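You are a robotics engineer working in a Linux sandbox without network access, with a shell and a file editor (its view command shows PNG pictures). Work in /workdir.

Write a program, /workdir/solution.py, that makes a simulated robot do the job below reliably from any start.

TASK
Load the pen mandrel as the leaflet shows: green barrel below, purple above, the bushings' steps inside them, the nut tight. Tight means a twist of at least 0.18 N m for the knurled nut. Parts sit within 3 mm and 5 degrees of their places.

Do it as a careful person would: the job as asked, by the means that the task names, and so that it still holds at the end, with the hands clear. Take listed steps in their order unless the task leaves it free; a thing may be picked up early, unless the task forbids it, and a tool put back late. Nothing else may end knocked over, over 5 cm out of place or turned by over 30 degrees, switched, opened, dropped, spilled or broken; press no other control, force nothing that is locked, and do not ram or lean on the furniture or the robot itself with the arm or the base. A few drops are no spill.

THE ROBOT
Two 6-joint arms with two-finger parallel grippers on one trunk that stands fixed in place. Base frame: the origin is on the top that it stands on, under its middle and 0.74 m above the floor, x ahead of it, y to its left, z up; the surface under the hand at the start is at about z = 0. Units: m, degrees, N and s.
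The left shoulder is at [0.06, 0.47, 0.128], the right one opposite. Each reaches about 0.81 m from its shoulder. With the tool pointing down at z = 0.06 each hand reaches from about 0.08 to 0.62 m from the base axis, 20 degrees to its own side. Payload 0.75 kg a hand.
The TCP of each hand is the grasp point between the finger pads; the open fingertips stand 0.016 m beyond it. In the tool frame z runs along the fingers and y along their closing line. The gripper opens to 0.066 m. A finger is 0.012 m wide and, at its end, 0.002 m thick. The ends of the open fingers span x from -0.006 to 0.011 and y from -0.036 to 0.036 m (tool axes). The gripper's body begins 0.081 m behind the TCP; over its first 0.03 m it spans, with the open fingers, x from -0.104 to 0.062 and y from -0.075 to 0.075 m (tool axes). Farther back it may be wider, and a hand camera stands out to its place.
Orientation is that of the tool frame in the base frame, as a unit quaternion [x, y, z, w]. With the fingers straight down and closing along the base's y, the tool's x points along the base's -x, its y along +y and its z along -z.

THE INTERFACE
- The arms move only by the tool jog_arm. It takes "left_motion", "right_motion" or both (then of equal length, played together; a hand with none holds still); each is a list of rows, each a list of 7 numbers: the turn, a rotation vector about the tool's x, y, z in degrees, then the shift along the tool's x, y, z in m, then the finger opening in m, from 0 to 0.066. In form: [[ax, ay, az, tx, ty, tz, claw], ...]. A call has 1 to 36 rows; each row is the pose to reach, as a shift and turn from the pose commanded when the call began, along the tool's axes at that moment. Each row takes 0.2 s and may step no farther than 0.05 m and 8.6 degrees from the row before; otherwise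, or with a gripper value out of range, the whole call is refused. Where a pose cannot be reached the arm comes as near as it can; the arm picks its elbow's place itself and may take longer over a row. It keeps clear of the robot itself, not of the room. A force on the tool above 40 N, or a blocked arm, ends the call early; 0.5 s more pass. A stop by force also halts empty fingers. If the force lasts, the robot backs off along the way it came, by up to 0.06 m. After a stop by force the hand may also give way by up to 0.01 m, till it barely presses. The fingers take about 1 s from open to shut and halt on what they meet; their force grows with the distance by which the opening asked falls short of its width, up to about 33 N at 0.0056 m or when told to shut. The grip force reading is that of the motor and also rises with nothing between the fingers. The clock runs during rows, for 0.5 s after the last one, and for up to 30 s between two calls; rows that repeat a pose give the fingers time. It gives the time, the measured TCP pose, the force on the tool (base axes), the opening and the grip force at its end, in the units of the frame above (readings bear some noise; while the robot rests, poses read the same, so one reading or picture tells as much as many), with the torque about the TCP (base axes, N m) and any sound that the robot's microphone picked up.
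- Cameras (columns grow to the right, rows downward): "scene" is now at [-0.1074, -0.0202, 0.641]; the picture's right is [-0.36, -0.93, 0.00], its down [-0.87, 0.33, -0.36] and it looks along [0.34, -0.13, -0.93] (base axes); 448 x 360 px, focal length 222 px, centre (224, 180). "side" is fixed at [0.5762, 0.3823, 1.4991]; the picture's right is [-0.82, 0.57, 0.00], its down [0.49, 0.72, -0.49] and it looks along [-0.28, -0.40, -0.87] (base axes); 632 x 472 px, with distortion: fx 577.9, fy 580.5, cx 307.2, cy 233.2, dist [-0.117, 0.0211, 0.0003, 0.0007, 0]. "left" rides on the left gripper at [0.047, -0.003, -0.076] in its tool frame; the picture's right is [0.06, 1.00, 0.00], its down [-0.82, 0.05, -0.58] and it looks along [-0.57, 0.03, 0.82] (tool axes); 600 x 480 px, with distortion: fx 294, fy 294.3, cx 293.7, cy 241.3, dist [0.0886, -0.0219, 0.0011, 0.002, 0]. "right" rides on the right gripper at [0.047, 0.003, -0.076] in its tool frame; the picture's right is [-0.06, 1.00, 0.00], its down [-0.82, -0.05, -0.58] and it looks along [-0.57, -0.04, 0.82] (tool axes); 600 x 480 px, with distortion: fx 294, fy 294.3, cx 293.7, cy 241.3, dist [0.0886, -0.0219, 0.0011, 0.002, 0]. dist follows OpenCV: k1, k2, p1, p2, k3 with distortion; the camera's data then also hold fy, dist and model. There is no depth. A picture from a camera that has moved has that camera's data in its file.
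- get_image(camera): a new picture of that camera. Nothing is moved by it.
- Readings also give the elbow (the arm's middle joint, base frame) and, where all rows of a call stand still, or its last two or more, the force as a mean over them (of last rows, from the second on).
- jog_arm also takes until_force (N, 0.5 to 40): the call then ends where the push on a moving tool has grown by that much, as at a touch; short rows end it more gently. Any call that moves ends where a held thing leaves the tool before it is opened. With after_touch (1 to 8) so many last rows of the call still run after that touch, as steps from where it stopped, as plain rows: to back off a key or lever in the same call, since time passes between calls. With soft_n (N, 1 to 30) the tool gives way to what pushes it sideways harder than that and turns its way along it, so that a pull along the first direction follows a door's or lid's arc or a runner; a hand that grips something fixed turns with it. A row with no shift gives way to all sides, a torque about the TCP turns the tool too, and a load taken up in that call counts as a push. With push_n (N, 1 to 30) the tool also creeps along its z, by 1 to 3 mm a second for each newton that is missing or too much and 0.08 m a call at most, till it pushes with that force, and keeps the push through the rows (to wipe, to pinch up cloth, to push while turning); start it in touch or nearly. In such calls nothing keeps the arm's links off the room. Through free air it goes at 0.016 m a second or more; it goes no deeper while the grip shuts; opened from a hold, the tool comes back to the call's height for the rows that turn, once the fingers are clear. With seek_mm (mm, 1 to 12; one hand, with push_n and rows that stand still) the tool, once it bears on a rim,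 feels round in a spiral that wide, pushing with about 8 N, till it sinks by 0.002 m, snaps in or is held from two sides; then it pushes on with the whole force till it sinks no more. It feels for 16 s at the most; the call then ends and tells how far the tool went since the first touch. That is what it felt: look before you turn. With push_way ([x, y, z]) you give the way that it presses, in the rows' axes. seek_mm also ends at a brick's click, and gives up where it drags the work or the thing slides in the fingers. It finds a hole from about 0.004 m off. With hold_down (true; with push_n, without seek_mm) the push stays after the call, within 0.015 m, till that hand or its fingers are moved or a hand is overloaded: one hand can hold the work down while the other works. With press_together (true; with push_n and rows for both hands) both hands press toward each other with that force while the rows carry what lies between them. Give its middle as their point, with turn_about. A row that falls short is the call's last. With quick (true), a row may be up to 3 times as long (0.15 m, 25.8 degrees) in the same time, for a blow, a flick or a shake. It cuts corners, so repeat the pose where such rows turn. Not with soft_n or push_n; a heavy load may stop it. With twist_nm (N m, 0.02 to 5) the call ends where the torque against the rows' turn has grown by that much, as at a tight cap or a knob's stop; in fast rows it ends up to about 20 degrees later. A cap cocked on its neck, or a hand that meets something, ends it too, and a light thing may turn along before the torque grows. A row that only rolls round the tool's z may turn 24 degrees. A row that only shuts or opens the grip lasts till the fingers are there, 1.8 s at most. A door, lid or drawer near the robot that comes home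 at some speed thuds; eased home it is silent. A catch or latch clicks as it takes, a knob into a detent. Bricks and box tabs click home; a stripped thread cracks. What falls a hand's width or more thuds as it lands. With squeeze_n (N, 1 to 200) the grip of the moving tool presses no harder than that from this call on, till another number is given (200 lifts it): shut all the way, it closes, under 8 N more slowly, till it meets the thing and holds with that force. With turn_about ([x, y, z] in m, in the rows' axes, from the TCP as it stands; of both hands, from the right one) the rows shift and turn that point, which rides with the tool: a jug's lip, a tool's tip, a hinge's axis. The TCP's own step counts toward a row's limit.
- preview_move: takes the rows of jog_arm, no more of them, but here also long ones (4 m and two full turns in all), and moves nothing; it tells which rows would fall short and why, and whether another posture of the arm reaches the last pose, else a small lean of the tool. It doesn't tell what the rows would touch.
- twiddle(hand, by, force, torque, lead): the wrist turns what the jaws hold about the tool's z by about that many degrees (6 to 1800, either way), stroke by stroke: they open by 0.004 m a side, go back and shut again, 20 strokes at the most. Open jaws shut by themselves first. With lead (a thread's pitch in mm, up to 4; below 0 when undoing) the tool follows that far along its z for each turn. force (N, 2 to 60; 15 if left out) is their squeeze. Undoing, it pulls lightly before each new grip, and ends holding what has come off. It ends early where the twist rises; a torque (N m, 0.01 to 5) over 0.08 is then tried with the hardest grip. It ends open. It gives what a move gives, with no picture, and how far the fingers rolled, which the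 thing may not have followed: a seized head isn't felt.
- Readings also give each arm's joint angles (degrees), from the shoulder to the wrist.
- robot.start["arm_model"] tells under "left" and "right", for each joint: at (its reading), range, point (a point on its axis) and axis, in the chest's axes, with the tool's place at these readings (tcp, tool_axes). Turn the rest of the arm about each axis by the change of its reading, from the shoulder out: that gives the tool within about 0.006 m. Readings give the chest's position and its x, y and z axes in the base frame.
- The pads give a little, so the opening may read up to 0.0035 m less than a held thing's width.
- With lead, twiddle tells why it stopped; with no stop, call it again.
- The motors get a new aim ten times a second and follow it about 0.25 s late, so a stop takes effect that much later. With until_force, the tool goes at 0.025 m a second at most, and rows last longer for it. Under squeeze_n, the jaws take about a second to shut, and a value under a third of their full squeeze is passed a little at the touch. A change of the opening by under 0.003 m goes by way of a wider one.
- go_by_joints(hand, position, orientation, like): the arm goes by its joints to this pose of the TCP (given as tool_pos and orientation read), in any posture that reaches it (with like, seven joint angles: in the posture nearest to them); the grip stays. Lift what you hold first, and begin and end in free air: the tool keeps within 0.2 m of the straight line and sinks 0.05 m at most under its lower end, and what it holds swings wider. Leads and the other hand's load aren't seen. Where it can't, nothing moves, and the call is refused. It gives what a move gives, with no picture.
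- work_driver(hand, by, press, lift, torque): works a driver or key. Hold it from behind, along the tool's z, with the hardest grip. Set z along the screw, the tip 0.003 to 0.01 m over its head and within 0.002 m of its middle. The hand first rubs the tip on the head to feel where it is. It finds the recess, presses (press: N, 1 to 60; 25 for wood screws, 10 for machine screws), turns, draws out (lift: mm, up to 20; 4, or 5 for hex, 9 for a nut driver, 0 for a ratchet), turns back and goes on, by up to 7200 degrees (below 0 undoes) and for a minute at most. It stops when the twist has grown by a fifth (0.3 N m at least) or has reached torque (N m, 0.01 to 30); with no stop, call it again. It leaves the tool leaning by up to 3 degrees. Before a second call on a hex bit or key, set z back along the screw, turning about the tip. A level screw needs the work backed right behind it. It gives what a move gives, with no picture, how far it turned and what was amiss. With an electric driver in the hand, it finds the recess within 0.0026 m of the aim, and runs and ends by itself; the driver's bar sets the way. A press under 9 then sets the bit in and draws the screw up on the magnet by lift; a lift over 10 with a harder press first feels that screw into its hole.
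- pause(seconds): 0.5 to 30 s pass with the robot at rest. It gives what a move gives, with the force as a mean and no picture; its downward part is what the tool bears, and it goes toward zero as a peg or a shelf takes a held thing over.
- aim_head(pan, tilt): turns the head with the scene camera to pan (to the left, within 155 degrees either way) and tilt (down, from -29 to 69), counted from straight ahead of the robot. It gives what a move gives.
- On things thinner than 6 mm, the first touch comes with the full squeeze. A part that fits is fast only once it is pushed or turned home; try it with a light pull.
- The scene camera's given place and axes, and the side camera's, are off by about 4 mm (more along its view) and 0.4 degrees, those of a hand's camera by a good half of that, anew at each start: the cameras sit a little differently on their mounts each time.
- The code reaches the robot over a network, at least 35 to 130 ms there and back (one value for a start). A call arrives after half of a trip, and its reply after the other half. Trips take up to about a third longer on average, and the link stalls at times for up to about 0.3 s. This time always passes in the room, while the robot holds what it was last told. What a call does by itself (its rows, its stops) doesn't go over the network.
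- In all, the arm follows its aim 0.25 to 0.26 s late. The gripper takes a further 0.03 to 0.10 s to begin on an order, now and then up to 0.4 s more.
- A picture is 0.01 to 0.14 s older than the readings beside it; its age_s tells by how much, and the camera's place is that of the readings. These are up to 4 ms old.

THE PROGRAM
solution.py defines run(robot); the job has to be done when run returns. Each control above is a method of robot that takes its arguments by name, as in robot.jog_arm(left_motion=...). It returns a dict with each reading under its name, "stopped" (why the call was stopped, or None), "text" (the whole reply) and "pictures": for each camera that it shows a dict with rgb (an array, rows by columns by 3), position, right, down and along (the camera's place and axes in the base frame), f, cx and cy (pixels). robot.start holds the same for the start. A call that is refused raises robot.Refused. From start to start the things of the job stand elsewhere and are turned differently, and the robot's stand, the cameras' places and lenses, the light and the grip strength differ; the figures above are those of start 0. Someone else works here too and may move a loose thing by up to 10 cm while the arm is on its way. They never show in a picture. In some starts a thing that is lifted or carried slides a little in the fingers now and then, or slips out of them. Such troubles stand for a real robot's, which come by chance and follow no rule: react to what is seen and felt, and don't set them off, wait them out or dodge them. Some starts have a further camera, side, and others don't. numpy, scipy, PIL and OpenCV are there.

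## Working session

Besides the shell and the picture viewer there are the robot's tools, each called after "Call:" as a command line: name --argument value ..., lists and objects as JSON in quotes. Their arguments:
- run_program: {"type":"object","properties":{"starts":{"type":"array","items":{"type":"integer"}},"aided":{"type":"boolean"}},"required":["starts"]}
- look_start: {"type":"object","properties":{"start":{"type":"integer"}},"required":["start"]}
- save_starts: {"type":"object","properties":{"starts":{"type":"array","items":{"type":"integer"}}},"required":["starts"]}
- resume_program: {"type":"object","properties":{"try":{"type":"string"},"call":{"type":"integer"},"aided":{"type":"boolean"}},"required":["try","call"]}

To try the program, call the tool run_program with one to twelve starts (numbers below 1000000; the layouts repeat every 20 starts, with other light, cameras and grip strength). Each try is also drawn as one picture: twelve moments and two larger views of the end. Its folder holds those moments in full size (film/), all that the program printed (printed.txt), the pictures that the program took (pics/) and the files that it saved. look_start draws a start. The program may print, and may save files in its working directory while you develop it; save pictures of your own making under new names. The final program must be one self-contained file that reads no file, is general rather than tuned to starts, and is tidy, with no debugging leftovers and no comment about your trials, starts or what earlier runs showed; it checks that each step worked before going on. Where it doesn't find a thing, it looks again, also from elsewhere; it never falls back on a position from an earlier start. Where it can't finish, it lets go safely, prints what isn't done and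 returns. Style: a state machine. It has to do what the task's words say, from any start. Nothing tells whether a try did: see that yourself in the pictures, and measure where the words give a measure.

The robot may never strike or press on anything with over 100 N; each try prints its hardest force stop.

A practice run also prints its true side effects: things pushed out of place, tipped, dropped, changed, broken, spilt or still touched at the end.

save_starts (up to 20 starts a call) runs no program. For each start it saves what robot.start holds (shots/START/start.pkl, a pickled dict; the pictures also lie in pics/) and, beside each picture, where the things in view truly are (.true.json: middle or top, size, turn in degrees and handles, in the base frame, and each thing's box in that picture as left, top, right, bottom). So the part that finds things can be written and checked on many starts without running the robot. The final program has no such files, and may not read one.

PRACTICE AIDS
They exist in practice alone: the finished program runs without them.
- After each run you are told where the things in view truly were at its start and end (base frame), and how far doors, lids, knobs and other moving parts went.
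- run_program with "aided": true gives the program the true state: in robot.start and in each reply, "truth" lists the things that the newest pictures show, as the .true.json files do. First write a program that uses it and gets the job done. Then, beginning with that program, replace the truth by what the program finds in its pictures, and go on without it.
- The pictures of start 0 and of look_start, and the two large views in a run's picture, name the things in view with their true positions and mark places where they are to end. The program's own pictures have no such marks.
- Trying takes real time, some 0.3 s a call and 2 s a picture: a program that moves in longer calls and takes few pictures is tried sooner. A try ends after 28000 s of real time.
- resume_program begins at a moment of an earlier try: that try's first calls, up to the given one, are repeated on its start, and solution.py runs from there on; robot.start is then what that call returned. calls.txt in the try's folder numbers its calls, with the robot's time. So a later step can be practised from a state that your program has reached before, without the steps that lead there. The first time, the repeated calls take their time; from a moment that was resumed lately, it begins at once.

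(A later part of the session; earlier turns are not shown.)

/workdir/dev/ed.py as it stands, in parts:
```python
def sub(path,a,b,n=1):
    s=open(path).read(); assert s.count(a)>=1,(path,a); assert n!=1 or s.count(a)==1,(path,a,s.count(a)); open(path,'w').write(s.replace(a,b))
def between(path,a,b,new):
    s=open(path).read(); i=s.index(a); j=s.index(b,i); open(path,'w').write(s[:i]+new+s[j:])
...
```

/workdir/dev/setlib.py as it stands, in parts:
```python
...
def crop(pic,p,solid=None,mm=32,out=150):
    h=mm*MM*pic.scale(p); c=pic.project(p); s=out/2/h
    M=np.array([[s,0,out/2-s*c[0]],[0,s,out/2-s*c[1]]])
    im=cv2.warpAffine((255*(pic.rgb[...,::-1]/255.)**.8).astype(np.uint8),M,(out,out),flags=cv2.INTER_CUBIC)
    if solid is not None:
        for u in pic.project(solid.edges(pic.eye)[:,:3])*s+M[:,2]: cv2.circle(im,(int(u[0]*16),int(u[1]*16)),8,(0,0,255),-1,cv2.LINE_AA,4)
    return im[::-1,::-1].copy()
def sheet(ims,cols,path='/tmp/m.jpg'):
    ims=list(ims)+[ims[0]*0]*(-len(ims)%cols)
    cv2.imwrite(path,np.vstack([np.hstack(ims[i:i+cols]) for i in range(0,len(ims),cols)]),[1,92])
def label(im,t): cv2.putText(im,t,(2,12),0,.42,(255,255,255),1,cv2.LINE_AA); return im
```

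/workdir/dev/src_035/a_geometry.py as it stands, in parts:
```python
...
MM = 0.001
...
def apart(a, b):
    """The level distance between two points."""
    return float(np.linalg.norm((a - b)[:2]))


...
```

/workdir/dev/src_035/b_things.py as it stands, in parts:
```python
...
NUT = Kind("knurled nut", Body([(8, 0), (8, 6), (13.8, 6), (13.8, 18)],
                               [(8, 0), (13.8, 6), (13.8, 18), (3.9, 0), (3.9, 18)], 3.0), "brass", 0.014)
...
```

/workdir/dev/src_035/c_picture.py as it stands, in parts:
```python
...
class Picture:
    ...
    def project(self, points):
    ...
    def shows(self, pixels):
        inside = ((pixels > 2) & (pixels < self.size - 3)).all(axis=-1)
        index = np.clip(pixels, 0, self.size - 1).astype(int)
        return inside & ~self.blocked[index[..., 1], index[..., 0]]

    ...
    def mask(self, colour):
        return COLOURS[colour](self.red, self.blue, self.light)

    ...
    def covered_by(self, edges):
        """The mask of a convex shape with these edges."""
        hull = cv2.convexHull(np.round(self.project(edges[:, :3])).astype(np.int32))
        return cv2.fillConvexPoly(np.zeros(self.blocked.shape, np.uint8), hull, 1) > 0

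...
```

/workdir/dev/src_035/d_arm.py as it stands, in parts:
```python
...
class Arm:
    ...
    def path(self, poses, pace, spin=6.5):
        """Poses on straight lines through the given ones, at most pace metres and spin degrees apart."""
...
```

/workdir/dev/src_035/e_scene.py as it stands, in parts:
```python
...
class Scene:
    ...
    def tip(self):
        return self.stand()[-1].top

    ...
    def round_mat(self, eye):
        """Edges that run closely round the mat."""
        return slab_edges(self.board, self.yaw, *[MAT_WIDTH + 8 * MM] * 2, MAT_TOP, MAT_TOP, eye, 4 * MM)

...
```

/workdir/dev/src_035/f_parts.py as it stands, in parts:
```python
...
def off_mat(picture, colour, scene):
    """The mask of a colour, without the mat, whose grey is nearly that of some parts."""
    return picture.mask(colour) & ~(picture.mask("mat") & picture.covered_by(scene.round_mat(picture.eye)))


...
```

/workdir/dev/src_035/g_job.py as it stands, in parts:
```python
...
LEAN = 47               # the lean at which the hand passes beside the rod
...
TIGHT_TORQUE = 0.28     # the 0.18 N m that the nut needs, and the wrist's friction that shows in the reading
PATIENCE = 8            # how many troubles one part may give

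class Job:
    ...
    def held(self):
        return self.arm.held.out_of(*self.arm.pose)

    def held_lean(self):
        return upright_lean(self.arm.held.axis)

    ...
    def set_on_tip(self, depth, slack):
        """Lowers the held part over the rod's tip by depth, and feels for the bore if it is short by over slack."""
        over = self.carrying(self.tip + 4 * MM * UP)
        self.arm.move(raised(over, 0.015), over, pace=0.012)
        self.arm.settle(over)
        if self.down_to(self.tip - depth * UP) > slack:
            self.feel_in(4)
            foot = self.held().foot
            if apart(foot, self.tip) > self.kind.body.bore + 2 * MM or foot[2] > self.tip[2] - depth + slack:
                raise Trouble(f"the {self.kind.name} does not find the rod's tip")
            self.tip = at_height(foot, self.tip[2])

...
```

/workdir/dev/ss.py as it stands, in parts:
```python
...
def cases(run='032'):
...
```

```bash
cd /workdir; cat src/f_parts.py
```

```text
# ---------------------------------------------------------------- the parts

LEAST_MERIT = 0.36   # how well a part's outline must fit from afar to be worth a closer look


@dataclass(eq=False)
class Sighting:
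    """A loose part: for each kind that it might be, how well that fits and where it then stands."""
    merit: dict
    solid: dict

    @property
    def likeliest(self):
        return self.solid[max(self.merit, key=self.merit.get)]


def outline(kind, solid, eye, others=()):
    """The visible edges of a loose part; a step that it stands on is taken to be in its socket."""
    edges = solid.edges(eye, others)
    if kind.socketed and solid.axis[2] > 0.9:
        edges = edges[(edges[:, :3] - solid.foot) @ solid.axis > STEP - 0.1 * MM]
    return edges


def tint(picture, kind, solid):
    """The share of the part's patch in the picture that has the part's colour."""
    across = unit(np.cross(solid.axis, picture.eye - solid.foot))
    points = np.array([solid.foot + solid.axis * solid.body.length * height + across * solid.body.radius * side
                       for height in np.linspace(0.4, 1, 7) for side in np.linspace(-0.8, 0.8, 7)])
    return picture.share(picture.mask(kind.colour), points)


def in_view(picture, solid):
    return picture.shows(picture.project(np.array([solid.foot, solid.middle, solid.top]))).sum() >= 2


def quality(picture, edges):
    return (picture.support(edges) + picture.agreement(edges)) / 2


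def shifts_along(*directions):
    return np.hstack([np.zeros((len(directions), 3)), directions])


def turns_about(*rotvecs):
    return np.hstack([np.radians(rotvecs), np.zeros((len(rotvecs), 3))])


def refine(picture, edges, centre, ways, start=None):
    """The twist about centre that lays edges on the picture's: a sum of the given ways, each of its likely size."""
    x = np.zeros(len(ways)) if start is None else start
    for reach in (3, 2, 1.5):
        matches = picture.match(moved(edges, x @ ways, centre), reach)
        x = least_squares(lambda x: np.append(tamed(picture.misfit(moved(edges, x @ ways, centre), matches), 0.6), x),
                          x, ftol=1e-4).x
    return x @ ways


def locate(picture, kind, solid, reach):
    """The standing part where the picture shows it, within reach of where it is expected, and how well it fits."""
    pitch = 1 / picture.scale(solid.middle)
    for span, width in ((reach, max(1.0, reach / pitch / 20)), (3 * pitch, 1.0)):
        shifts = grid(span, width * pitch)
        merit = picture.support(shifted(outline(kind, solid, picture.eye), shifts), width)
        solid = Solid(solid.body, solid.foot + [*shifts[merit.argmax()], 0], solid.axis)
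    ways = shifts_along(*np.diag([3, 3, 0.7]) * MM)
    solid = solid.moved(refine(picture, outline(kind, solid, picture.eye), solid.middle, ways), solid.middle)
    return solid, quality(picture, outline(kind, solid, picture.eye))


def locate_held(picture, solid, axes, pads):
    """The part that is held at pads by a tool with these axes, which may have slid or tipped, and how well it fits."""
    across, closing, along = axes.T

    def fit(solid, give):
        ways = np.vstack([shifts_along(across * 2 * MM, closing * 0.6 * MM, along * give * MM),
                          turns_about(closing * 2 * give, across * 0.5)])
        for spread in (1.0, 0.25):
            steps = spread * np.linspace(-2.5, 2.5, 15)
            trials = np.stack(np.meshgrid(steps, [0], steps, steps, [0]), axis=-1).reshape(-1, 5)
            merit = picture.support(moved(solid.edges(picture.eye)[::2], trials @ ways, pads), 1 + 1.5 * spread)
            best = (merit * np.exp(-0.01 * (trials ** 2).sum(axis=1))).argmax()
            solid = solid.moved(trials[best] @ ways, pads)
        solid = solid.moved(refine(picture, solid.edges(picture.eye), pads, ways), pads)
        return solid, quality(picture, solid.edges(picture.eye))

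    as_gripped, slid = fit(solid, 0.3), fit(solid, 3)
    return slid if slid[1] > as_gripped[1] + 0.05 else as_gripped


def standing(kind, point, scene):
    return Solid(kind.body, at_height(point, scene.ground(point) + 2 * MM * kind.socketed))


def patches(picture, mask, trim=1):
    return picture.blobs(ndimage.binary_opening(ndimage.binary_closing(mask, iterations=2), iterations=trim), 10)


def spots(pictures, scene, kind):
    """Where patches of a part's colour and size are on the board or near it, if they are parts that stand."""
    found, height = [], 0.7 * kind.body.length
    for picture in pictures:
        mask = picture.mask(kind.colour)
        if kind.colour in ("black", "steel"):
            mask &= ~picture.covered_by(scene.round_mat(picture.eye))
        for pixel, area in patches(picture, mask):
            point = picture.on_plane(pixel, BOARD_TOP + height)
            if point is not None and scene.surrounds(point) and 4.5 * MM < np.sqrt(area) / picture.scale(point) < 0.05:
                found.append(picture.on_plane(pixel, scene.ground(point) + height))
    return found


def clusters(points, width):
    """The middles of the groups of points, the fullest first."""
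    while points:
        group = max(([other for other in points if apart(other, point) < width] for point in points), key=len)
        yield np.mean(group, axis=0)
        points = [point for point in points if not any(point is other for other in group)]


def weigh(pictures, kind, solid, others):
    """How well the nearest pictures together support a guess, and the place near it where they do."""
    shifts, votes, weights = grid(9 * MM, 0.75 * MM), [], []
    side = round(len(shifts) ** 0.5)
    pictures = [picture for picture in pictures if in_view(picture, solid)]
    pictures = sorted(pictures, key=lambda picture: np.linalg.norm(picture.eye - solid.foot))[:4]
    for picture in pictures:
        edges = outline(kind, solid, picture.eye, others)
        if len(edges) > 20:
            merit = picture.support(shifted(edges[::len(edges) // 100 + 1], shifts)).reshape(side, side)
            votes.append(0.4 * merit + 0.6 * ndimage.maximum_filter(merit, 3))
            weights.append(picture.scale(solid.middle))
    if not votes:
        return 0.0, solid
    merit = np.average(votes, axis=0, weights=weights).ravel()
    solid = Solid(solid.body, solid.foot + [*shifts[merit.argmax()], 0], solid.axis)
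    colour = np.mean([tint(picture, kind, solid) for picture in pictures])
    return merit.max() * min(1.0, 0.5 + colour / 0.5) * (1.0 if len(votes) > 1 else 0.8), solid


def find_parts(pictures, scene, kinds):
    """The parts of these kinds that the pictures show to stand on the board or near it."""
    rated = [(*weigh(pictures, kind, standing(kind, point, scene), scene.stand()), kind)
             for kind in kinds for point in clusters(spots(pictures, scene, kind), 5 * MM)]
    found = []
    for merit, solid, kind in sorted(rated, key=lambda item: -item[0]):
        same = [part for part in found if apart(part.likeliest.middle, solid.middle) < 14 * MM]
        if same:
            same[0].merit.setdefault(kind, merit)
            same[0].solid.setdefault(kind, solid)
        elif merit > LEAST_MERIT:
            found.append(Sighting({kind: merit}, {kind: solid}))
    return found


def assign(sightings, wanted):
    """Shares the sightings out among the wanted kinds so that they fit best together: (kind, sighting) pairs."""
    merit = np.array([[part.merit.get(kind, 0.0) for part in sightings] for kind in wanted])
    return [(wanted[row], sightings[column]) for row, column in zip(*linear_sum_assignment(-merit ** 2))
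            if merit[row, column] > LEAST_MERIT]


# ---------------------------------------------------------------- a part that has fallen

def off_mat(picture, colour, scene):
    """The mask of a colour, without the mat, whose grey is nearly that of some parts."""
    return picture.mask(colour) & ~(picture.mask("mat") & picture.covered_by(scene.round_mat(picture.eye)))


def stray_spots(pictures, kind, scene, known):
    """The low points where rays through patches of a part's colour meet, the surest first.

    The known solids are left out, and so are large things with the print on them.
    """
    rays, large = [], cv2.getStructuringElement(cv2.MORPH_ELLIPSE, (41, 41))
    for picture in pictures:
        things = ~picture.mask("wood") & ~picture.covered_by(scene.round_mat(picture.eye))
        things = cv2.morphologyEx(ndimage.binary_dilation(things).astype(np.uint8), cv2.MORPH_OPEN, large)
        mask = off_mat(picture, kind.colour, scene) & (things == 0)
        for solid in known:
            mask &= ~picture.covered_by(solid.edges(picture.eye))
        for pixel, area in patches(picture, mask, 2):
            ray = picture.on_plane(pixel, np.arange(8, 60, 2) * MM)
            if ray is not None and 6 * MM < np.sqrt(area) / picture.scale(ray[0]) < 0.05:
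                rays.append(ray)
    rays = np.array(rays)
    while len(rays):
        gaps = np.linalg.norm(rays[:, None] - rays, axis=-1)
        votes = np.exp(-(gaps / (6 * MM)) ** 2).sum(axis=1)
        if votes.max() < 1.5:
            break
        best, level = np.unravel_index(votes.argmax(), votes.shape)
        near = gaps[best, :, level] < 10 * MM
        yield rays[near, level].mean(axis=0)
        rays = rays[~near]


def tilted(kind, middle, yaw, tilt):
    """The part with its top tilted toward yaw."""
    axis = heading(yaw) * np.sin(np.radians(tilt)) + UP * np.cos(np.radians(tilt))
    return Solid(kind.body, middle - axis * kind.body.length / 2, axis)


def view_of(picture, mask, solid, others):
    """How well a guess fits the edges and fills the colour that a picture shows near it, and the ray where it does."""
    ray = unit(solid.middle - picture.eye)
    side = unit(np.cross(ray, picture.axes[:, 1]))
    plane, circle = np.array([side, np.cross(ray, side)]), np.array([heading(yaw)[:2] for yaw in range(0, 360, 15)])
    edges, shifts = solid.edges(picture.eye, others), grid(8 * MM, 0.75 * MM) @ plane
    if len(edges) < 20:
        return 0.0, ray
    extent = ((edges[:, :3] - solid.middle) @ (circle @ plane).T).max(axis=0)
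    hull = circle @ plane * (extent / np.maximum(circle @ circle.T, 0.01)).min(axis=1)[:, None]
    inside, outside = (picture.share(mask, solid.middle + hull + margin * unit(hull) + shifts[:, None])
                       for margin in (-2.5 * MM, 1.5 * MM))
    merit = picture.support(shifted(edges[::len(edges) // 100 + 1], shifts)) * (0.8 + 0.4 * inside - 0.7 * outside)
    return merit.max(), unit(solid.middle + shifts[merit.argmax()] - picture.eye)


def locate_fallen(picture, kind, solid, scene):
    """The fallen part where the picture shows it, and how well it fits. If its outline is faint, its colour counts."""
    merit, ray = view_of(picture, off_mat(picture, kind.colour, scene), solid, ())
    if merit < 0.45:
        return solid, min(0.5, 2 * tint(picture, kind, solid))
    middle = picture.eye + ray * (solid.middle[2] - picture.eye[2]) / ray[2]
    return Solid(solid.body, solid.foot + middle - solid.middle, solid.axis), merit


def weigh_fallen(pictures, kind, point, scene):
    """How well the nearest pictures support a part that has come to rest anyhow at a point, and how it then rests."""
    pictures = [picture for picture in pictures
                if picture.shows(picture.project(point + np.vstack([np.eye(3), -np.eye(3)]) * 0.01)).all()]
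    pictures = sorted(pictures, key=lambda picture: np.linalg.norm(picture.eye - point))[:5]
    masks, others = [off_mat(picture, kind.colour, scene) for picture in pictures], scene.stand() + scene.stack()
    if not pictures:
        return 0.0, standing(kind, point, scene)

    def rate(middle, yaw, tilt):
        solid = tilted(kind, middle, yaw, tilt)
        merits, rays = zip(*(view_of(picture, mask, solid, others) for picture, mask in zip(pictures, masks)))
        rows = [np.eye(3) - np.outer(ray, ray) for ray in rays] + [0.3 * np.outer(UP, UP)]
        places = [picture.eye for picture in pictures] + [middle + (scene.ground(middle) - solid.lowest) * UP]
        middle = np.linalg.solve(sum(rows), sum(row @ place for row, place in zip(rows, places)))
        return np.mean(merits) + 0.08 * (tilt % 90 == 0), middle, yaw, tilt

    guesses = [(0, 0), (0, 180), *product(range(0, 360, 40), (30, 150)), *product(range(0, 360, 20), (60, 90, 120))]
    trials = [rate(point, yaw, tilt) for yaw, tilt in guesses if tilt <= 90 or not kind.reversible]
    for kept, step in ((5, 10), (2, 5), (1, 2.5)):
        trials = [best_of(rate(middle, *angles) for angles in grid(step, step) + [yaw, tilt])
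                  for _, middle, yaw, tilt in sorted(trials, key=lambda trial: -trial[0])[:kept]]
    return trials[0][0], tilted(kind, *trials[0][1:])


def bare_places(pictures, scene, shoulder):
    """Places of the table at a handy distance from the arm with nothing but wood round them, the barest first."""
    masks, found = [picture.mask("wood") for picture in pictures], []
    for yaw in range(-80, 81, 10):
        place = at_height(shoulder + heading(yaw) * 0.33, 0)
        points = np.array([place + [*shift, 0] for shift in grid(0.1, 0.01)])
        shares = [picture.share(mask, points) for picture, mask in zip(pictures, masks)
                  if picture.shows(picture.project(place))]
        if shares and min(shares) > 0.9 and not any(map(scene.ground, points)):
            found.append((min(shares), place))
    return [place for _, place in sorted(found, key=lambda item: -item[0])]
```

```bash
cd /workdir/dev; cat mk32.py ss.py s2.py ed.py build.py; cat tail_fling.py
```

```text
# rebuild the search pictures of runs as a data set
import sys,glob,pickle,re,os,numpy as np,cv2
run=sys.argv[1]; os.chdir('/tmp'); out=[]
for r in sorted(glob.glob(f'/workdir/runs/{run}_*')):
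    g={'__name__':'__main__'}; exec(open(r+'/solution.py').read().split('# ---- dev tracing')[0],g)
    L=pickle.load(open(r+'/log.pkl','rb')); print(r,[x[2]['refused'][:80] for x in L if 'refused' in x[2]])
    def dec(x):
        n,kw,rep=x; rep=dict(rep)
        if rep.get('pictures'): rep['pictures']={c:dict(p,rgb=cv2.imdecode(p['rgb'],1)) for c,p in rep['pictures'].items()}
        return n,kw,rep
    class R: Refused=KeyError; start=None
    j=g['Job'](g['_Log'](R,[dec(x) for x in L[:60]])); j.find_mandrel()(); A=j.arm
    T=re.findall(r'^\[(\d+)\] t=\S+ (\w+) (.*)$',open(r+'/trace.txt').read(),re.M); n=0; done=set()
    for i,(c,st,name) in enumerate(T):
        if st=='check' and T[i+1][1]=='choose': n+=1
        if st!='search' or n in done: continue
        done.add(n); P=[]; k=int(c); seen={}; low=0
        while low<4 and k<int(T[i+1][0]):
            k+=1; nm,kw,rep=dec(L[k])
            if 'right_tool_pos' in rep: A.read(rep)
            if nm=='get_image':
                p=A.picture(rep['pictures']['right']); low+=A.position[2]<.2
                P.append(dict(rgb=L[k][2]['pictures']['right']['rgb'],eye=p.eye,axes=p.axes,focal=p.focal,centre=p.centre,dist=p.dist,blocked=np.packbits(p.blocked)))
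                for t in rep.get('truth') or []:
                    if name.split()[-2] in t['name'] and 'shirt' not in t['name'] and t['centre'][2]<.058: seen[tuple(np.round(t['centre'],2))]=t
        sc=j.scene; out.append(dict(s=int(r[-3:]),n=n,P=P,scene=(sc.board,sc.yaw,sc.foot,getattr(sc,"leaflet",None)),homes=[f for k,f in j.homes],true=list(seen.values())))
        print(n,len(P),[(t['centre'],t['tilt']) for t in seen.values()])
pickle.dump(out,open(f'/workdir/dev/search{run}.pkl','wb'))
from setlib import *
def cases(run='032'):
    for d in pickle.load(open(f'search{run}.pkl','rb')):
        sc=Scene(*d['scene']); sc.loaded=n=d['n']; P=[unpack(p,sc) for p in d['P']]
        H=list(zip(ORDER,d['homes'])); 
        known=[Solid(k.body,f) for k,f in H[n+1:] if k is not ORDER[n]]
        for i,(k,f) in enumerate(H):
            if k is SPACER and ORDER[n] is not SPACER and n<6 and f[1]>-.2: known=[s for s in known if s.body is not SPACER.body]+[Solid(k.body,f)]
        off=(sc.foot-[.2,-.23,0])*[1,1,0]
        yield d['s'],ORDER[n],sc,P,known,[np.array(t['centre'])+off for t in d['true']]
if __name__=='__main__':
  ims=[]
  for s,kind,sc,P,known,true in cases():
    if kind.colour in('steel','black') and len(ims)<24:
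        for p in sorted([p for p in P if p.shows(p.project(sc.foot))],key=lambda p:p.eye[2])[:1]:
            m=off_mat(p,kind.colour,sc); a=crop(p,sc.foot,None,150,330)
            m=ndimage.binary_opening(ndimage.binary_closing(m, iterations=2))
            p.rgb=p.rgb.copy(); p.rgb[m&~p.blocked]=255,0,0; ims+=[label(a,f'{s} {kind.name}'),crop(p,sc.foot,None,150,330)]
  sheet(ims[:16],4)
from ss import *
sh=np.array([.06,-.47,0])
for s,kind,sc,P,known,true in (c for r in ('032','034') for c in cases(r)):
    t0=time.time(); K=known+sc.stand()[1:]+sc.stack()
    pts=[p for p in stray_spots(P,kind,sc,K) if .11<apart(p,sh)<.6]
    M=[off_mat(p,kind.colour,sc) for p in P]; ball=np.array([[*g,0] for g in grid(.005,.002)])
    def fill(q):
        v=[(p.share(m,q+ball),p.scale(q)) for p,m in zip(P,M) if p.shows(p.project(q+ball)).all()]
        return np.average([a for a,b in v],weights=[b for a,b in v]) if v else 0
    print(s,kind.name,len(true),'%.1fs'%(time.time()-t0),*[('*%.0f'%(1e3*min(np.linalg.norm(p-t) for t in true)) if min(apart(p,t) for t in true)<.012 else str(p.round(2))) for p in pts])
def sub(path,a,b,n=1):
    s=open(path).read(); assert s.count(a)>=1,(path,a); assert n!=1 or s.count(a)==1,(path,a,s.count(a)); open(path,'w').write(s.replace(a,b))
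def between(path,a,b,new):
    s=open(path).read(); i=s.index(a); j=s.index(b,i); open(path,'w').write(s[:i]+new+s[j:])
A,B,C,D,E,F,G=['/workdir/src/'+n+'.py' for n in 'a_geometry b_things c_picture d_arm e_scene f_parts g_job'.split()]
T='/workdir/dev/trace.py'
import sys,glob
src=''.join(open(f).read() for f in sorted(glob.glob('/workdir/src/*.py')))
mode=sys.argv[1] if len(sys.argv)>1 else 'dev'
if mode!='final':
    src+=open('/workdir/dev/logwrap.py').read()+open('/workdir/dev/trace.py').read()
    if mode!='dev': src+=f"\n_RESUME=('/workdir/runs/{mode}/log.pkl',{int(sys.argv[2])})\n"
open('/workdir/solution.py','w').write(src)
compile(src,'solution.py','exec'); print(len(src.splitlines()),'lines')

import os
_START=int(os.getcwd().split('start')[-1]) if 'start' in os.getcwd() else 0
_G=np.random.default_rng(_START); _DROP=set(_G.permutation(7)[:3].tolist())|({7} if _START%2 else set()); _LAST=max(_DROP)
_carry=Job.carry
def _slip(job):
    if job.loaded not in _DROP: return _carry(job)
    _DROP.remove(job.loaded); A=job.arm
    path=A.path(job.route(job.carrying(job.scene.tip+OVER_TIP*UP,0)),.035)
    rows=A.plan(path)[0]; k=int(_G.integers(4,13)); rows=rows[:k+2]
    A.claw=A.opening+.005; A.held=None
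    for r in rows[k:]: r[6]=A.claw
    A.call(A.robot.jog_arm,right_motion=rows); A.lag*=0
    raise Lost(f'TEST drop {job.kind.name}')
Job.carry=_slip
_choose=Job.choose
Job.choose=lambda job: job.finish if job.loaded>_LAST else _choose(job)
_rep=Job.report
Job.report=lambda job: print('TEST OK') if job.loaded>_LAST else _rep(job)
_after=Job.after; _NO=[0]
def _aft(job,t):
    _NO[0]+='to be had' in str(t)
    if _NO[0]>1: print(t); return job.report
    return _after(job,t)
Job.after=_aft
def _rd(job):
    job.take_nut(RUNNING_GRIP); job.arm.grip(OPEN); job.scene.loaded=8; job.let_go(); return job.finish
Job.run_down=_rd
```

```bash
cd /workdir/dev; python mk32.py 035 2>&1 | tail -30; cat setlib.py; sed -i "s/for r in ('032','034')/for r in sys.argv[1:]/; 1a import sys" s2.py; python s2.py 035 | cut -c1-220
```

```text
/workdir/runs/035_start231 []
0 25 [([0.165, -0.12, 0.024], 0), ([0.164, -0.341, 0.024], 0)]
3 25 [([0.143, -0.125, 0.022], 90)]
4 25 [([0.3, -0.248, 0.01], 90)]
7 25 [([0.221, -0.458, 0.023], 0)]
/workdir/runs/035_start232 []
1 25 [([0.245, -0.309, 0.022], 90), ([0.165, -0.06, 0.027], 180)]
3 25 [([0.089, -0.045, 0.008], 90)]
5 25 [([0.192, -0.126, 0.022], 90)]
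/workdir/runs/035_start233 []
0 25 [([0.305, -0.276, 0.009], 90), ([0.165, -0.12, 0.024], 0)]
2 25 [([0.318, -0.4, 0.01], 90)]
4 25 [([0.228, -0.134, 0.024], 90)]
7 25 [([0.216, -0.46, 0.023], 0)]
/workdir/runs/035_start234 []
1 25 [([0.165, -0.06, 0.027], 180), ([0.232, -0.329, 0.022], 90)]
4 25 [([0.22, -0.135, 0.024], 90)]
6 25 [([0.018, -0.031, 0.01], 0)]
/workdir/runs/035_start235 []
1 25 [([0.165, -0.06, 0.027], 180), ([0.32, -0.271, 0.008], 90)]
5 25 [([0.2, -0.071, 0.025], 0)]
6 25 [([0.2, -0.139, 0.024], 180)]
7 25 [([0.215, -0.336, 0.027], 90)]
/workdir/runs/035_start236 []
0 25 [([0.165, -0.12, 0.024], 0), ([0.169, -0.372, 0.023], 90)]
4 25 [([0.215, -0.128, 0.024], 90)]
5 25 [([0.161, -0.071, 0.034], 180)]
from dbg import *
import time
def unpack(d,sc):
    d=dict(d,rgb=cv2.imdecode(d['rgb'],1),blocked=np.unpackbits(d['blocked']).reshape(480,600)>0)
    p=topic(d); p.balance(sc.board_points()); return p
KIND={'bla':SPACER,'end':STEP_UP,'dou':DOUBLE,'gre':GREEN,'pur':PURPLE,'knu':NUT}
def sets(run='031',which=None):
    for r in sorted(glob.glob(f'/workdir/runs/{run}_*')):
        if which and int(r[-3:]) not in which: continue
        d=pickle.load(open(r+'/set.pkl','rb')); sc=Scene(*d['scene'])
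        yield int(r[-3:]),sc,[unpack(p,sc) for p in d['far']],[(KIND[t['name'][:3]],t,p,{k:unpack(v,sc) for k,v in V.items()}) for t,p,V in d['parts'] if p[2]>-.1],d
def crop(pic,p,solid=None,mm=32,out=150):
    h=mm*MM*pic.scale(p); c=pic.project(p); s=out/2/h
    M=np.array([[s,0,out/2-s*c[0]],[0,s,out/2-s*c[1]]])
    im=cv2.warpAffine((255*(pic.rgb[...,::-1]/255.)**.8).astype(np.uint8),M,(out,out),flags=cv2.INTER_CUBIC)
    if solid is not None:
        for u in pic.project(solid.edges(pic.eye)[:,:3])*s+M[:,2]: cv2.circle(im,(int(u[0]*16),int(u[1]*16)),8,(0,0,255),-1,cv2.LINE_AA,4)
    return im[::-1,::-1].copy()
def sheet(ims,cols,path='/tmp/m.jpg'):
    ims=list(ims)+[ims[0]*0]*(-len(ims)%cols)
    cv2.imwrite(path,np.vstack([np.hstack(ims[i:i+cols]) for i in range(0,len(ims),cols)]),[1,92])
def label(im,t): cv2.putText(im,t,(2,12),0,.42,(255,255,255),1,cv2.LINE_AA); return im
231 black spacer 2 0.8s *6 *4 [ 0.12 -0.37  0.02]
231 double bushing 1 0.8s *1 [ 0.33 -0.52  0.01] [ 0.34 -0.11  0.01] [ 0.11 -0.91  0.01] [ 0.35 -0.13  0.01] [ 0.51 -0.53  0.01] [ 0.09 -0.66  0.01] [ 0.22 -0.74  0.01]
231 purple barrel 1 0.7s *4 [ 0.31 -0.23  0.01]
231 knurled nut 1 0.7s *15
232 lower end bushing 2 0.8s *7 [ 0.33 -0.06  0.01] [ 0.52 -0.47  0.01] [ 0.05 -0.79  0.01] [ 0.1  -0.92  0.01] [ 0.26 -0.3   0.02] [ 0.43 -0.2   0.03] [ 0.34 -0.47  0.01]
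232 double bushing 1 0.8s *3 [ 0.26 -0.29  0.02] [ 0.1  -0.92  0.01] [ 0.52 -0.47  0.01] [ 0.33 -0.06  0.01] [ 0.34 -0.1   0.02] [0.03 0.01 0.05] [ 0.05 -0.78  0.01] [ 0.34 -0.39  0.01] [ 0.21 -0.74  0.01] [ 0.42 -0.2   
232 upper end bushing 1 0.9s *2 [ 0.34 -0.39  0.01] [ 0.33 -0.06  0.01] [ 0.34 -0.47  0.01] [ 0.26 -0.3   0.03] [ 0.21 -0.74  0.01] [ 0.52 -0.47  0.01] [ 0.1  -0.92  0.01] [0.03 0.   0.06] [ 0.2  -0.17  0.02] [ 0.43 -0.2
233 black spacer 2 0.8s *8 *2 [ 0.11 -0.92  0.01] [ 0.12 -0.37  0.02]
233 green barrel 1 0.7s *2
233 purple barrel 1 0.7s *5
233 knurled nut 1 0.7s
234 lower end bushing 2 0.8s *4 [ 0.32 -0.5   0.01] [ 0.3  -0.08  0.01] [ 0.1  -0.92  0.01] [ 0.5  -0.49  0.01] [ 0.32 -0.41  0.01] [ 0.08 -0.66  0.01] [ 0.31 -0.13  0.01] [ 0.05 -0.78  0.01]
234 purple barrel 1 0.7s *4
234 black spacer 1 0.8s [ 0.08 -0.66  0.01] [ 0.1  -0.79  0.01] [ 0.1  -0.92  0.01] [ 0.08 -0.76  0.01] [ 0.05 -0.79  0.01] [ 0.21 -0.75  0.01] [ 0.03 -0.12  0.01]
235 lower end bushing 2 0.8s *2 [ 0.33 -0.5   0.01] [ 0.37 -0.09  0.01] [ 0.38 -0.11  0.03] [ 0.11 -0.92  0.01] [ 0.06 -0.78  0.01] [ 0.22 -0.74  0.01] [ 0.34 -0.42  0.01] [ 0.51 -0.52  0.01] [ 0.12 -0.37  0.01] [ 0.08 -
235 upper end bushing 1 0.8s *1 [ 0.37 -0.09  0.01] [ 0.33 -0.5   0.01] [ 0.38 -0.11  0.02] [ 0.11 -0.92  0.01] [ 0.22 -0.74  0.01] [ 0.51 -0.52  0.01] [ 0.06 -0.78  0.01] [ 0.34 -0.42  0.01] [ 0.08 -0.66  0.01] [ 0.37 -
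235 black spacer 1 0.8s *8 [ 0.2  -0.17  0.04] [ 0.21 -0.74  0.01] [ 0.09 -0.76  0.01] [ 0.06 -0.79  0.01] [ 0.12 -0.23  0.06]
235 knurled nut 1 0.7s *12
236 black spacer 2 0.8s *6 *5 [ 0.03 -0.12  0.01] [ 0.12 -0.37  0.01]
236 purple barrel 1 0.7s *4
236 upper end bushing 1 0.8s *8 [ 0.36 -0.52  0.01] [ 0.34 -0.11  0.01] [ 0.11 -0.91  0.01] [ 0.22 -0.74  0.01] [ 0.54 -0.52  0.01] [ 0.08 -0.65  0.01] [ 0.06 -0.78  0.01] [ 0.11 -0.37  0.03]
```

```bash
cd /workdir/dev; cat > /tmp/n.py <<'E'
import sys; sys.path.insert(0,'/workdir/dev')
from ss import *
ims=[]
for s,kind,sc,P,known,true in cases('035'):
    if kind is NUT:
        t=true[0]; large=cv2.getStructuringElement(cv2.MORPH_ELLIPSE,(41,41)); n=0
        for p in P:
            if p.shows(p.project(t)) and n<8:
                n+=1
                things = ~p.mask("wood") & ~p.covered_by(sc.round_mat(p.eye))
                things = cv2.morphologyEx(ndimage.binary_dilation(things).astype(np.uint8), cv2.MORPH_OPEN, large)
                m=off_mat(p,kind.colour,sc)
                a=crop(p,t,None,40,110)
                o=ndimage.binary_opening(ndimage.binary_closing(m&(things==0), iterations=2), iterations=2)
                p.rgb=p.rgb.copy(); p.rgb[things>0]=0,0,255; p.rgb[m]=255,0,0; p.rgb[o]=0,255,0
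                ims.append(np.vstack([label(a,str(s)),crop(p,t,None,40,110)]))
        ims+=[ims[0]*0]*(-len(ims)%8)
sheet(ims,8)
E
python /tmp/n.py; sed -n 1,125p ../src/c_picture.py; cat ../src/b_things.py
```

```text
# ---------------------------------------------------------------- pictures

class Picture:
    """A picture with its lens and its camera's pose, and the search for a model's edges in it."""

    def __init__(self, data):
        self.rgb = data["rgb"]
        self.eye = np.array(data["position"], float)
        self.axes = Rotation.from_matrix(np.array([data["right"], data["down"], data["along"]]).T).as_matrix()
        self.focal = np.array([data["f"], data.get("fy", data["f"])])
        self.centre = np.array([data["cx"], data["cy"]])
        self.dist = np.array(data.get("dist", np.zeros(5)), float)
        self.size = np.array(self.rgb.shape[1::-1])
        self.tone = cv2.GaussianBlur(16 * np.sqrt(self.rgb.astype(np.float32) + 4), (0, 0), 0.7)
        light = np.log(cv2.GaussianBlur(self.rgb.astype(np.float32), (0, 0), 0.7) + 6)
        self.red, self.blue, self.light = light[..., 0] - light[..., 1], light[..., 2] - light[..., 1], light[..., 1]
        self.blocked = np.zeros(self.rgb.shape[:2], bool)

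    def balance(self, board):
        """Takes out the camera's colour cast, by points that lie on the board, or else by the table's wood."""
        pixels = self.project(board)
        (columns, rows), tint = pixels[self.shows(pixels)].astype(int).T, BOARD_TINT
        if len(rows) <= 40:
            (rows, columns), tint = np.nonzero((self.red > 0.04) & (self.blue < -0.04) & ~self.blocked), TABLE_TINT
        if len(rows) > 40:
            for plane, usual in zip((self.red, self.blue), tint):
                plane -= np.clip(np.median(plane[rows, columns]) - usual, -0.16, 0.16)

    def project(self, points):
        local = (points - self.eye) @ self.axes
        depth = np.maximum(local[..., 2], MM)
        x, y = local[..., 0] / depth, local[..., 1] / depth
        k1, k2, p1, p2, k3 = self.dist
        r2 = np.minimum(x * x + y * y, 2.5)
        gain = 1 + r2 * (k1 + r2 * (k2 + r2 * k3))
        u = x * gain + 2 * p1 * x * y + p2 * (r2 + 2 * np.minimum(x * x, 2.5))
        v = y * gain + 2 * p2 * x * y + p1 * (r2 + 2 * np.minimum(y * y, 2.5))
        return np.clip(np.stack([u, v], axis=-1) * self.focal + self.centre, -3000, 3000)

    def on_plane(self, pixel, z):
        """Where the ray through a pixel meets the level plane at z, or several such; None if it never does."""
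        matrix = np.array([[self.focal[0], 0, self.centre[0]], [0, self.focal[1], self.centre[1]], [0, 0, 1]])
        ideal = cv2.undistortPoints(np.array([[pixel]], float), matrix, self.dist).ravel()
        ray = self.axes @ np.append(ideal, 1)
        return self.eye + np.multiply.outer(z - self.eye[2], ray / ray[2]) if ray[2] < -0.05 else None

    def shows(self, pixels):
        inside = ((pixels > 2) & (pixels < self.size - 3)).all(axis=-1)
        index = np.clip(pixels, 0, self.size - 1).astype(int)
        return inside & ~self.blocked[index[..., 1], index[..., 0]]

    @staticmethod
    def sample(image, pixels):
        flat = pixels.reshape(-1, pixels.shape[-2], 2).astype(np.float32)
        values = cv2.remap(image, flat[..., 0], flat[..., 1], cv2.INTER_LINEAR, borderMode=cv2.BORDER_REPLICATE)
        return values.reshape(pixels.shape[:-1] + image.shape[2:])

    def trace(self, edges):
        """The pixels of edge points, and the unit normals there."""
        pixels = self.project(edges[..., :3])
        along = unit(self.project(edges[..., :3] + 1e-4 * edges[..., 3:]) - pixels)
        return pixels, np.stack([-along[..., 1], along[..., 0]], axis=-1)

    def support(self, edges, width=1.0):
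        """How well each set of edge points lies on edges of the picture that run the same way, 0 to 1."""
        pixels, normals = self.trace(edges)
        along = normals[..., ::-1] * [1, -1]
        across, lengthwise = (np.linalg.norm(self.sample(self.tone, pixels + width * way)
                                             - self.sample(self.tone, pixels - width * way), axis=-1)
                              for way in (normals, along))
        step = np.maximum(across - lengthwise - 1.5 * width, 0)
        shown = self.shows(pixels)
        return (step / (step + 10) * shown).sum(axis=-1) / np.maximum(shown.sum(axis=-1), 0.4 * shown.shape[-1])

    def match(self, edges, reach):
        """For each edge point the picture's edge within reach pixels: its place, normal and weight."""
        pixels, normals = self.trace(edges)
        offsets = np.arange(-reach - 1, reach + 1.01, 0.5)
        probes = pixels[:, None] + offsets[:, None] * normals[:, None]
        along = (normals[:, ::-1] * [1, -1])[:, None]
        tone = sum(self.sample(self.tone, probes + k * along) for k in (-1, 0, 1)) / 3
        slope = np.linalg.norm(tone[:, 2:] - tone[:, :-2], axis=2)
        before, here, after = slope[:, :-2], slope[:, 1:-1], slope[:, 2:]
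        offsets = offsets[2:-2]
        merit = np.minimum(here, 25) * np.exp(-(offsets / reach) ** 2) * ((here >= before) & (here >= after))
        best = np.arange(len(edges)), merit.argmax(axis=1)
        bend = np.minimum(before[best] - 2 * here[best] + after[best], -1e-6)
        offset = offsets[best[1]] + np.clip(0.25 * (before[best] - after[best]) / bend, -0.25, 0.25)
        weight = np.clip((here[best] - 2) / 8, 0, 1) * (merit[best] > 0) * self.shows(pixels)
        return pixels + offset[:, None] * normals, normals, weight

    def misfit(self, edges, matches):
        targets, normals, weight = matches
        return ((self.project(edges[:, :3]) - targets) * normals).sum(axis=1) * weight

    def agreement(self, edges):
        """The share of the edge points in view that lie within a pixel of an edge of the picture."""
        targets, normals, weight = self.match(edges, 2.5)
        near = np.abs(self.misfit(edges, (targets, normals, 1))) < 1
        return (near & (weight > 0.25)).sum() / max(self.shows(self.project(edges[:, :3])).sum(), 20)

    def mask(self, colour):
        return COLOURS[colour](self.red, self.blue, self.light)

    def share(self, mask, points):
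        """For each set of points, the share of those in view that lie in a mask."""
        pixels = self.project(points)
        index, shown = np.clip(np.round(pixels), 0, self.size - 1).astype(int), self.shows(pixels)
        return (mask[index[..., 1], index[..., 0]] & shown).sum(axis=-1) / np.maximum(shown.sum(axis=-1), 20)

    def covered_by(self, edges):
        """The mask of a convex shape with these edges."""
        hull = cv2.convexHull(np.round(self.project(edges[:, :3])).astype(np.int32))
        return cv2.fillConvexPoly(np.zeros(self.blocked.shape, np.uint8), hull, 1) > 0

    def blobs(self, mask, least):
        """The middle pixel and the area of each patch of a mask."""
        _, _, stats, middles = cv2.connectedComponentsWithStats((mask & ~self.blocked).astype(np.uint8))
        return [(middle, area) for middle, area in zip(middles[1:], stats[1:, 4]) if area >= least]

    def scale(self, point):
        """Pixels to the metre at a point."""
        return self.focal[0] / max((point - self.eye) @ self.axes[:, 2], MM)


# ---------------------------------------------------------------- the things

BOARD_LENGTH, BOARD_WIDTH, BOARD_TOP = 0.56, 0.16, 0.014
BOARD_TINT = 0.195, -0.295   # log of red over green, and of blue over green
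TABLE_TINT = 0.23, -0.25
MAT_WIDTH, MAT_TOP = 0.14, 0.016
LEAFLET_SLANT = 0.5          # how far it leans back for each metre of height

DISC = Body([(60, 0), (60, 18.5), (56, 22.2)], [(60, 0), (60, 18.5), (56, 22.2)], pitch=5)
COLLAR = Body([(11, 0), (11, 11.8)], [(11, 11.8)], pitch=3)
SHAFT = Body([(3.08, 0), (3.08, 171)], [], pitch=4)
THREAD = Body([(3.08, 0), (3.08, 14.7), (1.9, 16)], [(3.08, 14.7)], pitch=1)
THREAD_PITCH = 1.27 * MM
STEP = 7 * MM


@dataclass(eq=False)
class Kind:
    """A kind of part, with its foot being the end that goes on the rod first."""
    name: str
    body: Body
    colour: str
    grip: float             # how high over the foot the pads take it
    sunk: float = 0.0       # how far the foot goes into the part below it
    socketed: bool = False  # whether it is kept with its step in a socket

    @property
    def reversible(self):
        return np.allclose(self.body.radii, self.body.radii[::-1], atol=0.01 * MM, rtol=0)

    @property
    def squat(self):
        """Whether it rights itself when it is set down a little aslant."""
        return self.body.radii[0] > 0.4 * self.body.length


def barrel(length):
    heights = np.linspace(0, length, 10)
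    radii = 10.2 - 1.5 * (2 * heights / length - 1) ** 2
    return Body(list(zip(radii, heights)), [(8.7, 0), (8.7, length), (5.55, 0), (5.55, length)], bore=5.3)


def bushing(step_below, step_above):
    low = 7 * step_below
    high = low + 14
    outline, rims = [(7.7, low), (7.7, high)], [(7.7, low), (7.7, high), (3.9, 0), (3.9, high + 7 * step_above)]
    if step_below:
        outline, rims = [(4.3, 0), (5.2, 2), (5.2, 7), *outline], [*rims, (5.2, low)]
    if step_above:
        outline, rims = [*outline, (5.2, high), (5.2, high + 5), (4.3, high + 7)], [*rims, (5.2, high)]
    return Body(outline, rims, bore=3.2, pitch=1.2)


SPACER = Kind("black spacer", Body([(9.1, 0), (9.1, 20)], [(9.1, 0), (9.1, 20), (3.45, 0), (3.45, 20)], 3.2),
              "black", 0.014)
STEP_UP = Kind("lower end bushing", bushing(False, True), "steel", 0.013)
DOUBLE = Kind("double bushing", bushing(True, True), "steel", 0.022, STEP, socketed=True)
STEP_DOWN = Kind("upper end bushing", bushing(True, False), "steel", 0.022, STEP, socketed=True)
GREEN = Kind("green barrel", barrel(54), "green", 0.030, STEP)
PURPLE = Kind("purple barrel", barrel(44), "purple", 0.024, STEP)
NUT = Kind("knurled nut", Body([(8, 0), (8, 6), (13.8, 6), (13.8, 18)],
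                               [(8, 0), (13.8, 6), (13.8, 18), (3.9, 0), (3.9, 18)], 3.0), "brass", 0.014)
ORDER = (SPACER, STEP_UP, GREEN, DOUBLE, PURPLE, STEP_DOWN, SPACER, NUT)

COLOURS = {
    "green": lambda red, blue, light: (red < -0.15) & (blue < -0.15),
    "purple": lambda red, blue, light: (red > 0.1) & (blue > 0.2),
    "brass": lambda red, blue, light: (red > 0.05) & (blue < -0.65),
    "black": lambda red, blue, light: (np.abs(red) < 0.17) & (np.abs(blue) < 0.24) & (light < 4.6),
    "steel": lambda red, blue, light: (np.abs(red) < 0.14) & (np.abs(blue) < 0.16),
    "wood": lambda red, blue, light: (np.abs(red - 0.25) < 0.15) & (np.abs(blue + 0.27) < 0.2),
    "mat": lambda red, blue, light: (red < -0.04) & (np.abs(blue) < 0.25),
}
```

View /tmp/m.jpg

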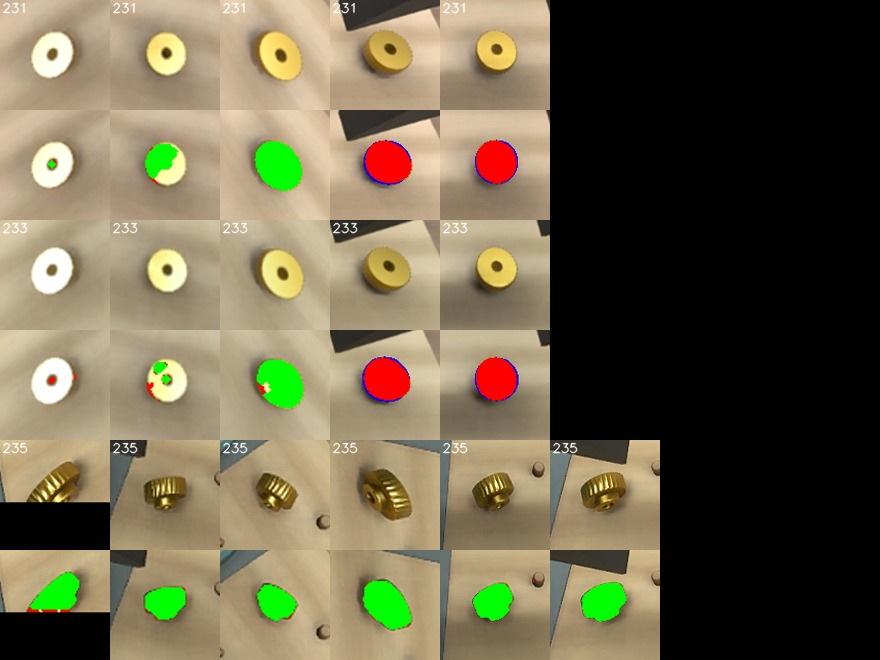

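```bash
cd /workdir/dev; cat > p.py <<'E'
from ed import *
between(F,'def stray_spots(','        for solid in known:','''def large_things(picture, scene):
    """The mask of the things on the table that are much wider than any part, with the print on them."""
    things = ndimage.binary_dilation(~picture.mask("wood") & ~picture.covered_by(scene.round_mat(picture.eye)))
    radius = 0.026 * picture.focal[0] / picture.eye[2]
    return ndimage.distance_transform_edt(ndimage.distance_transform_edt(things) <= radius) <= radius


def stray_spots(pictures, kind, scene, known):
    """The low points where rays through patches of a part's colour meet, the surest first, but for known solids."""
    rays = []
    for picture in pictures:
        mask = off_mat(picture, kind.colour, scene) & ~large_things(picture, scene)
''')
sub(G,'PATIENCE = 8            #','PATIENCE = 12           #')
sub(G,'''            foot = self.held().foot
            if apart(foot, self.tip) > self.kind.body.bore + 2 * MM or foot[2] > self.tip[2] - depth + slack:''','''            foot, doubt = self.held().foot, (2 if self.held_lean() < LEAN else 4) * MM
            if apart(foot, self.tip) > self.kind.body.bore + doubt or foot[2] > self.tip[2] - depth + slack:''')
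E
python p.py; python build.py dev; python s2.py 032 034 035 | cut -c1-110
```

```text
2004 lines
218 lower end bushing 2 1.1s *2 [ 0.32 -0.1   0.01] [ 0.36 -0.43  0.01] [ 0.38 -0.51  0.01] [ 0.11 -0.91  0.01
219 lower end bushing 2 0.9s *4 [ 0.32 -0.41  0.02] [ 0.33 -0.08  0.01] [ 0.32 -0.49  0.01] [ 0.11 -0.92  0.01
219 purple barrel 1 0.8s *2
219 upper end bushing 1 0.9s *4 [ 0.33 -0.08  0.01] [ 0.32 -0.49  0.01] [ 0.32 -0.41  0.02] [ 0.11 -0.92  0.01
220 black spacer 2 0.9s *1 *4 [ 0.2  -0.16  0.04] [ 0.21 -0.74  0.01]
220 lower end bushing 2 0.9s *4 [ 0.25 -0.31  0.03] [ 0.34 -0.12  0.01] [ 0.33 -0.54  0.01] [ 0.35 -0.14  0.01
221 black spacer 2 0.9s *4 *8 [ 0.12 -0.37  0.01]
221 green barrel 1 0.8s *7
221 purple barrel 1 0.8s *2
221 black spacer 1 0.8s *6 [ 0.12 -0.37  0.01] [ 0.03 -0.12  0.01] [ 0.32 -0.11  0.02]
222 black spacer 2 0.9s *6 *4 [ 0.03 -0.12  0.01] [ 0.21 -0.75  0.01] [ 0.1  -0.91  0.01] [ 0.09 -0.76  0.01] 
222 purple barrel 1 0.8s *12 [ 0.22 -0.21  0.05] [ 0.25 -0.22  0.06]
222 upper end bushing 1 0.8s *8 [ 0.34 -0.12  0.02] [ 0.35 -0.15  0.02] [ 0.1  -0.92  0.01] [ 0.31 -0.53  0.01
222 black spacer 1 0.8s *4 [ 0.1  -0.92  0.01] [ 0.21 -0.75  0.01] [ 0.1  -0.79  0.01] [ 0.09 -0.76  0.01] [ 0
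223 green barrel 1 0.7s *3
225 green barrel 1 0.8s *4
225 purple barrel 1 0.8s *5
225 upper end bushing 1 0.9s *4 [ 0.37 -0.53  0.01] [ 0.32 -0.12  0.01] [ 0.35 -0.45  0.02] [ 0.05 -0.78  0.01
226 black spacer 2 0.8s *8 *6
226 lower end bushing 2 0.9s *2 [ 0.31 -0.51  0.01] [ 0.36 -0.15  0.06] [ 0.1  -0.92  0.01] [ 0.49 -0.53  0.01
227 black spacer 2 0.8s *6 *3 [ 0.1  -0.92  0.01]
227 double bushing 1 0.9s *3 [ 0.32 -0.48  0.01] [ 0.32 -0.39  0.01] [ 0.1  -0.92  0.01] [ 0.33 -0.06  0.01] [
228 black spacer 2 0.9s *8 *1 [ 0.11 -0.79  0.01] [ 0.09 -0.76  0.01] [ 0.05 -0.78  0.03] [ 0.35 -0.17  0.02] 
229 black spacer 2 0.9s *4 *12
229 lower end bushing 2 0.9s *2 [ 0.33 -0.41  0.01] [ 0.33 -0.49  0.01] [ 0.32 -0.08  0.01] [ 0.2  -0.75  0.01
229 black spacer 1 0.9s *4
229 knurled nut 1 0.8s *5
230 lower end bushing 2 0.9s *6 [ 0.37 -0.49  0.01] [ 0.32 -0.09  0.01] [ 0.36 -0.42  0.02] [ 0.22 -0.74  0.01
231 black spacer 2 0.9s *6 *4 [ 0.12 -0.38  0.02]
231 double bushing 1 0.9s *1 [ 0.33 -0.52  0.01] [ 0.34 -0.11  0.01] [ 0.11 -0.91  0.01] [ 0.35 -0.13  0.01] [
231 purple barrel 1 0.9s *4 [ 0.31 -0.23  0.01]
231 knurled nut 1 0.9s *7
232 lower end bushing 2 1.0s *7 [ 0.34 -0.47  0.01] [ 0.33 -0.39  0.02] [ 0.52 -0.47  0.01] [ 0.33 -0.06  0.01
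232 double bushing 1 1.0s *3 [ 0.33 -0.39  0.01] [ 0.34 -0.47  0.01] [ 0.26 -0.29  0.02] [ 0.33 -0.06  0.01] [
232 upper end bushing 1 1.0s *2 [ 0.34 -0.39  0.01] [ 0.34 -0.47  0.01] [ 0.26 -0.3   0.03] [ 0.34 -0.09  0.03
233 black spacer 2 0.9s *8 *2 [ 0.11 -0.92  0.01] [ 0.12 -0.37  0.02]
233 green barrel 1 0.9s *2
233 purple barrel 1 0.9s *5
233 knurled nut 1 0.9s *6
234 lower end bushing 2 1.0s *4 [ 0.32 -0.5   0.01] [ 0.31 -0.42  0.01] [ 0.3  -0.08  0.01] [ 0.1  -0.92  0.01
234 purple barrel 1 0.9s *4
234 black spacer 1 1.0s [ 0.31 -0.14  0.02] [ 0.08 -0.66  0.01] [ 0.1  -0.79  0.01] [ 0.1  -0.92  0.01] [ 0.08
235 lower end bushing 2 1.0s *2 [ 0.33 -0.5   0.01] [ 0.37 -0.09  0.01] [ 0.38 -0.11  0.03] [ 0.11 -0.92  0.01
235 upper end bushing 1 0.9s *1 [ 0.33 -0.5   0.01] [ 0.37 -0.09  0.01] [ 0.38 -0.11  0.02] [ 0.11 -0.92  0.01
235 black spacer 1 1.0s *8 [ 0.2  -0.17  0.04] [ 0.21 -0.74  0.01] [ 0.36 -0.14  0.03] [ 0.09 -0.76  0.01] [ 0
235 knurled nut 1 0.9s *12
236 black spacer 2 0.8s *6 *5 [ 0.03 -0.12  0.01] [ 0.12 -0.37  0.01]
236 purple barrel 1 0.8s *4
236 upper end bushing 1 0.9s *8 [ 0.36 -0.52  0.01] [ 0.34 -0.11  0.01] [ 0.11 -0.91  0.01] [ 0.22 -0.74  0.01
```

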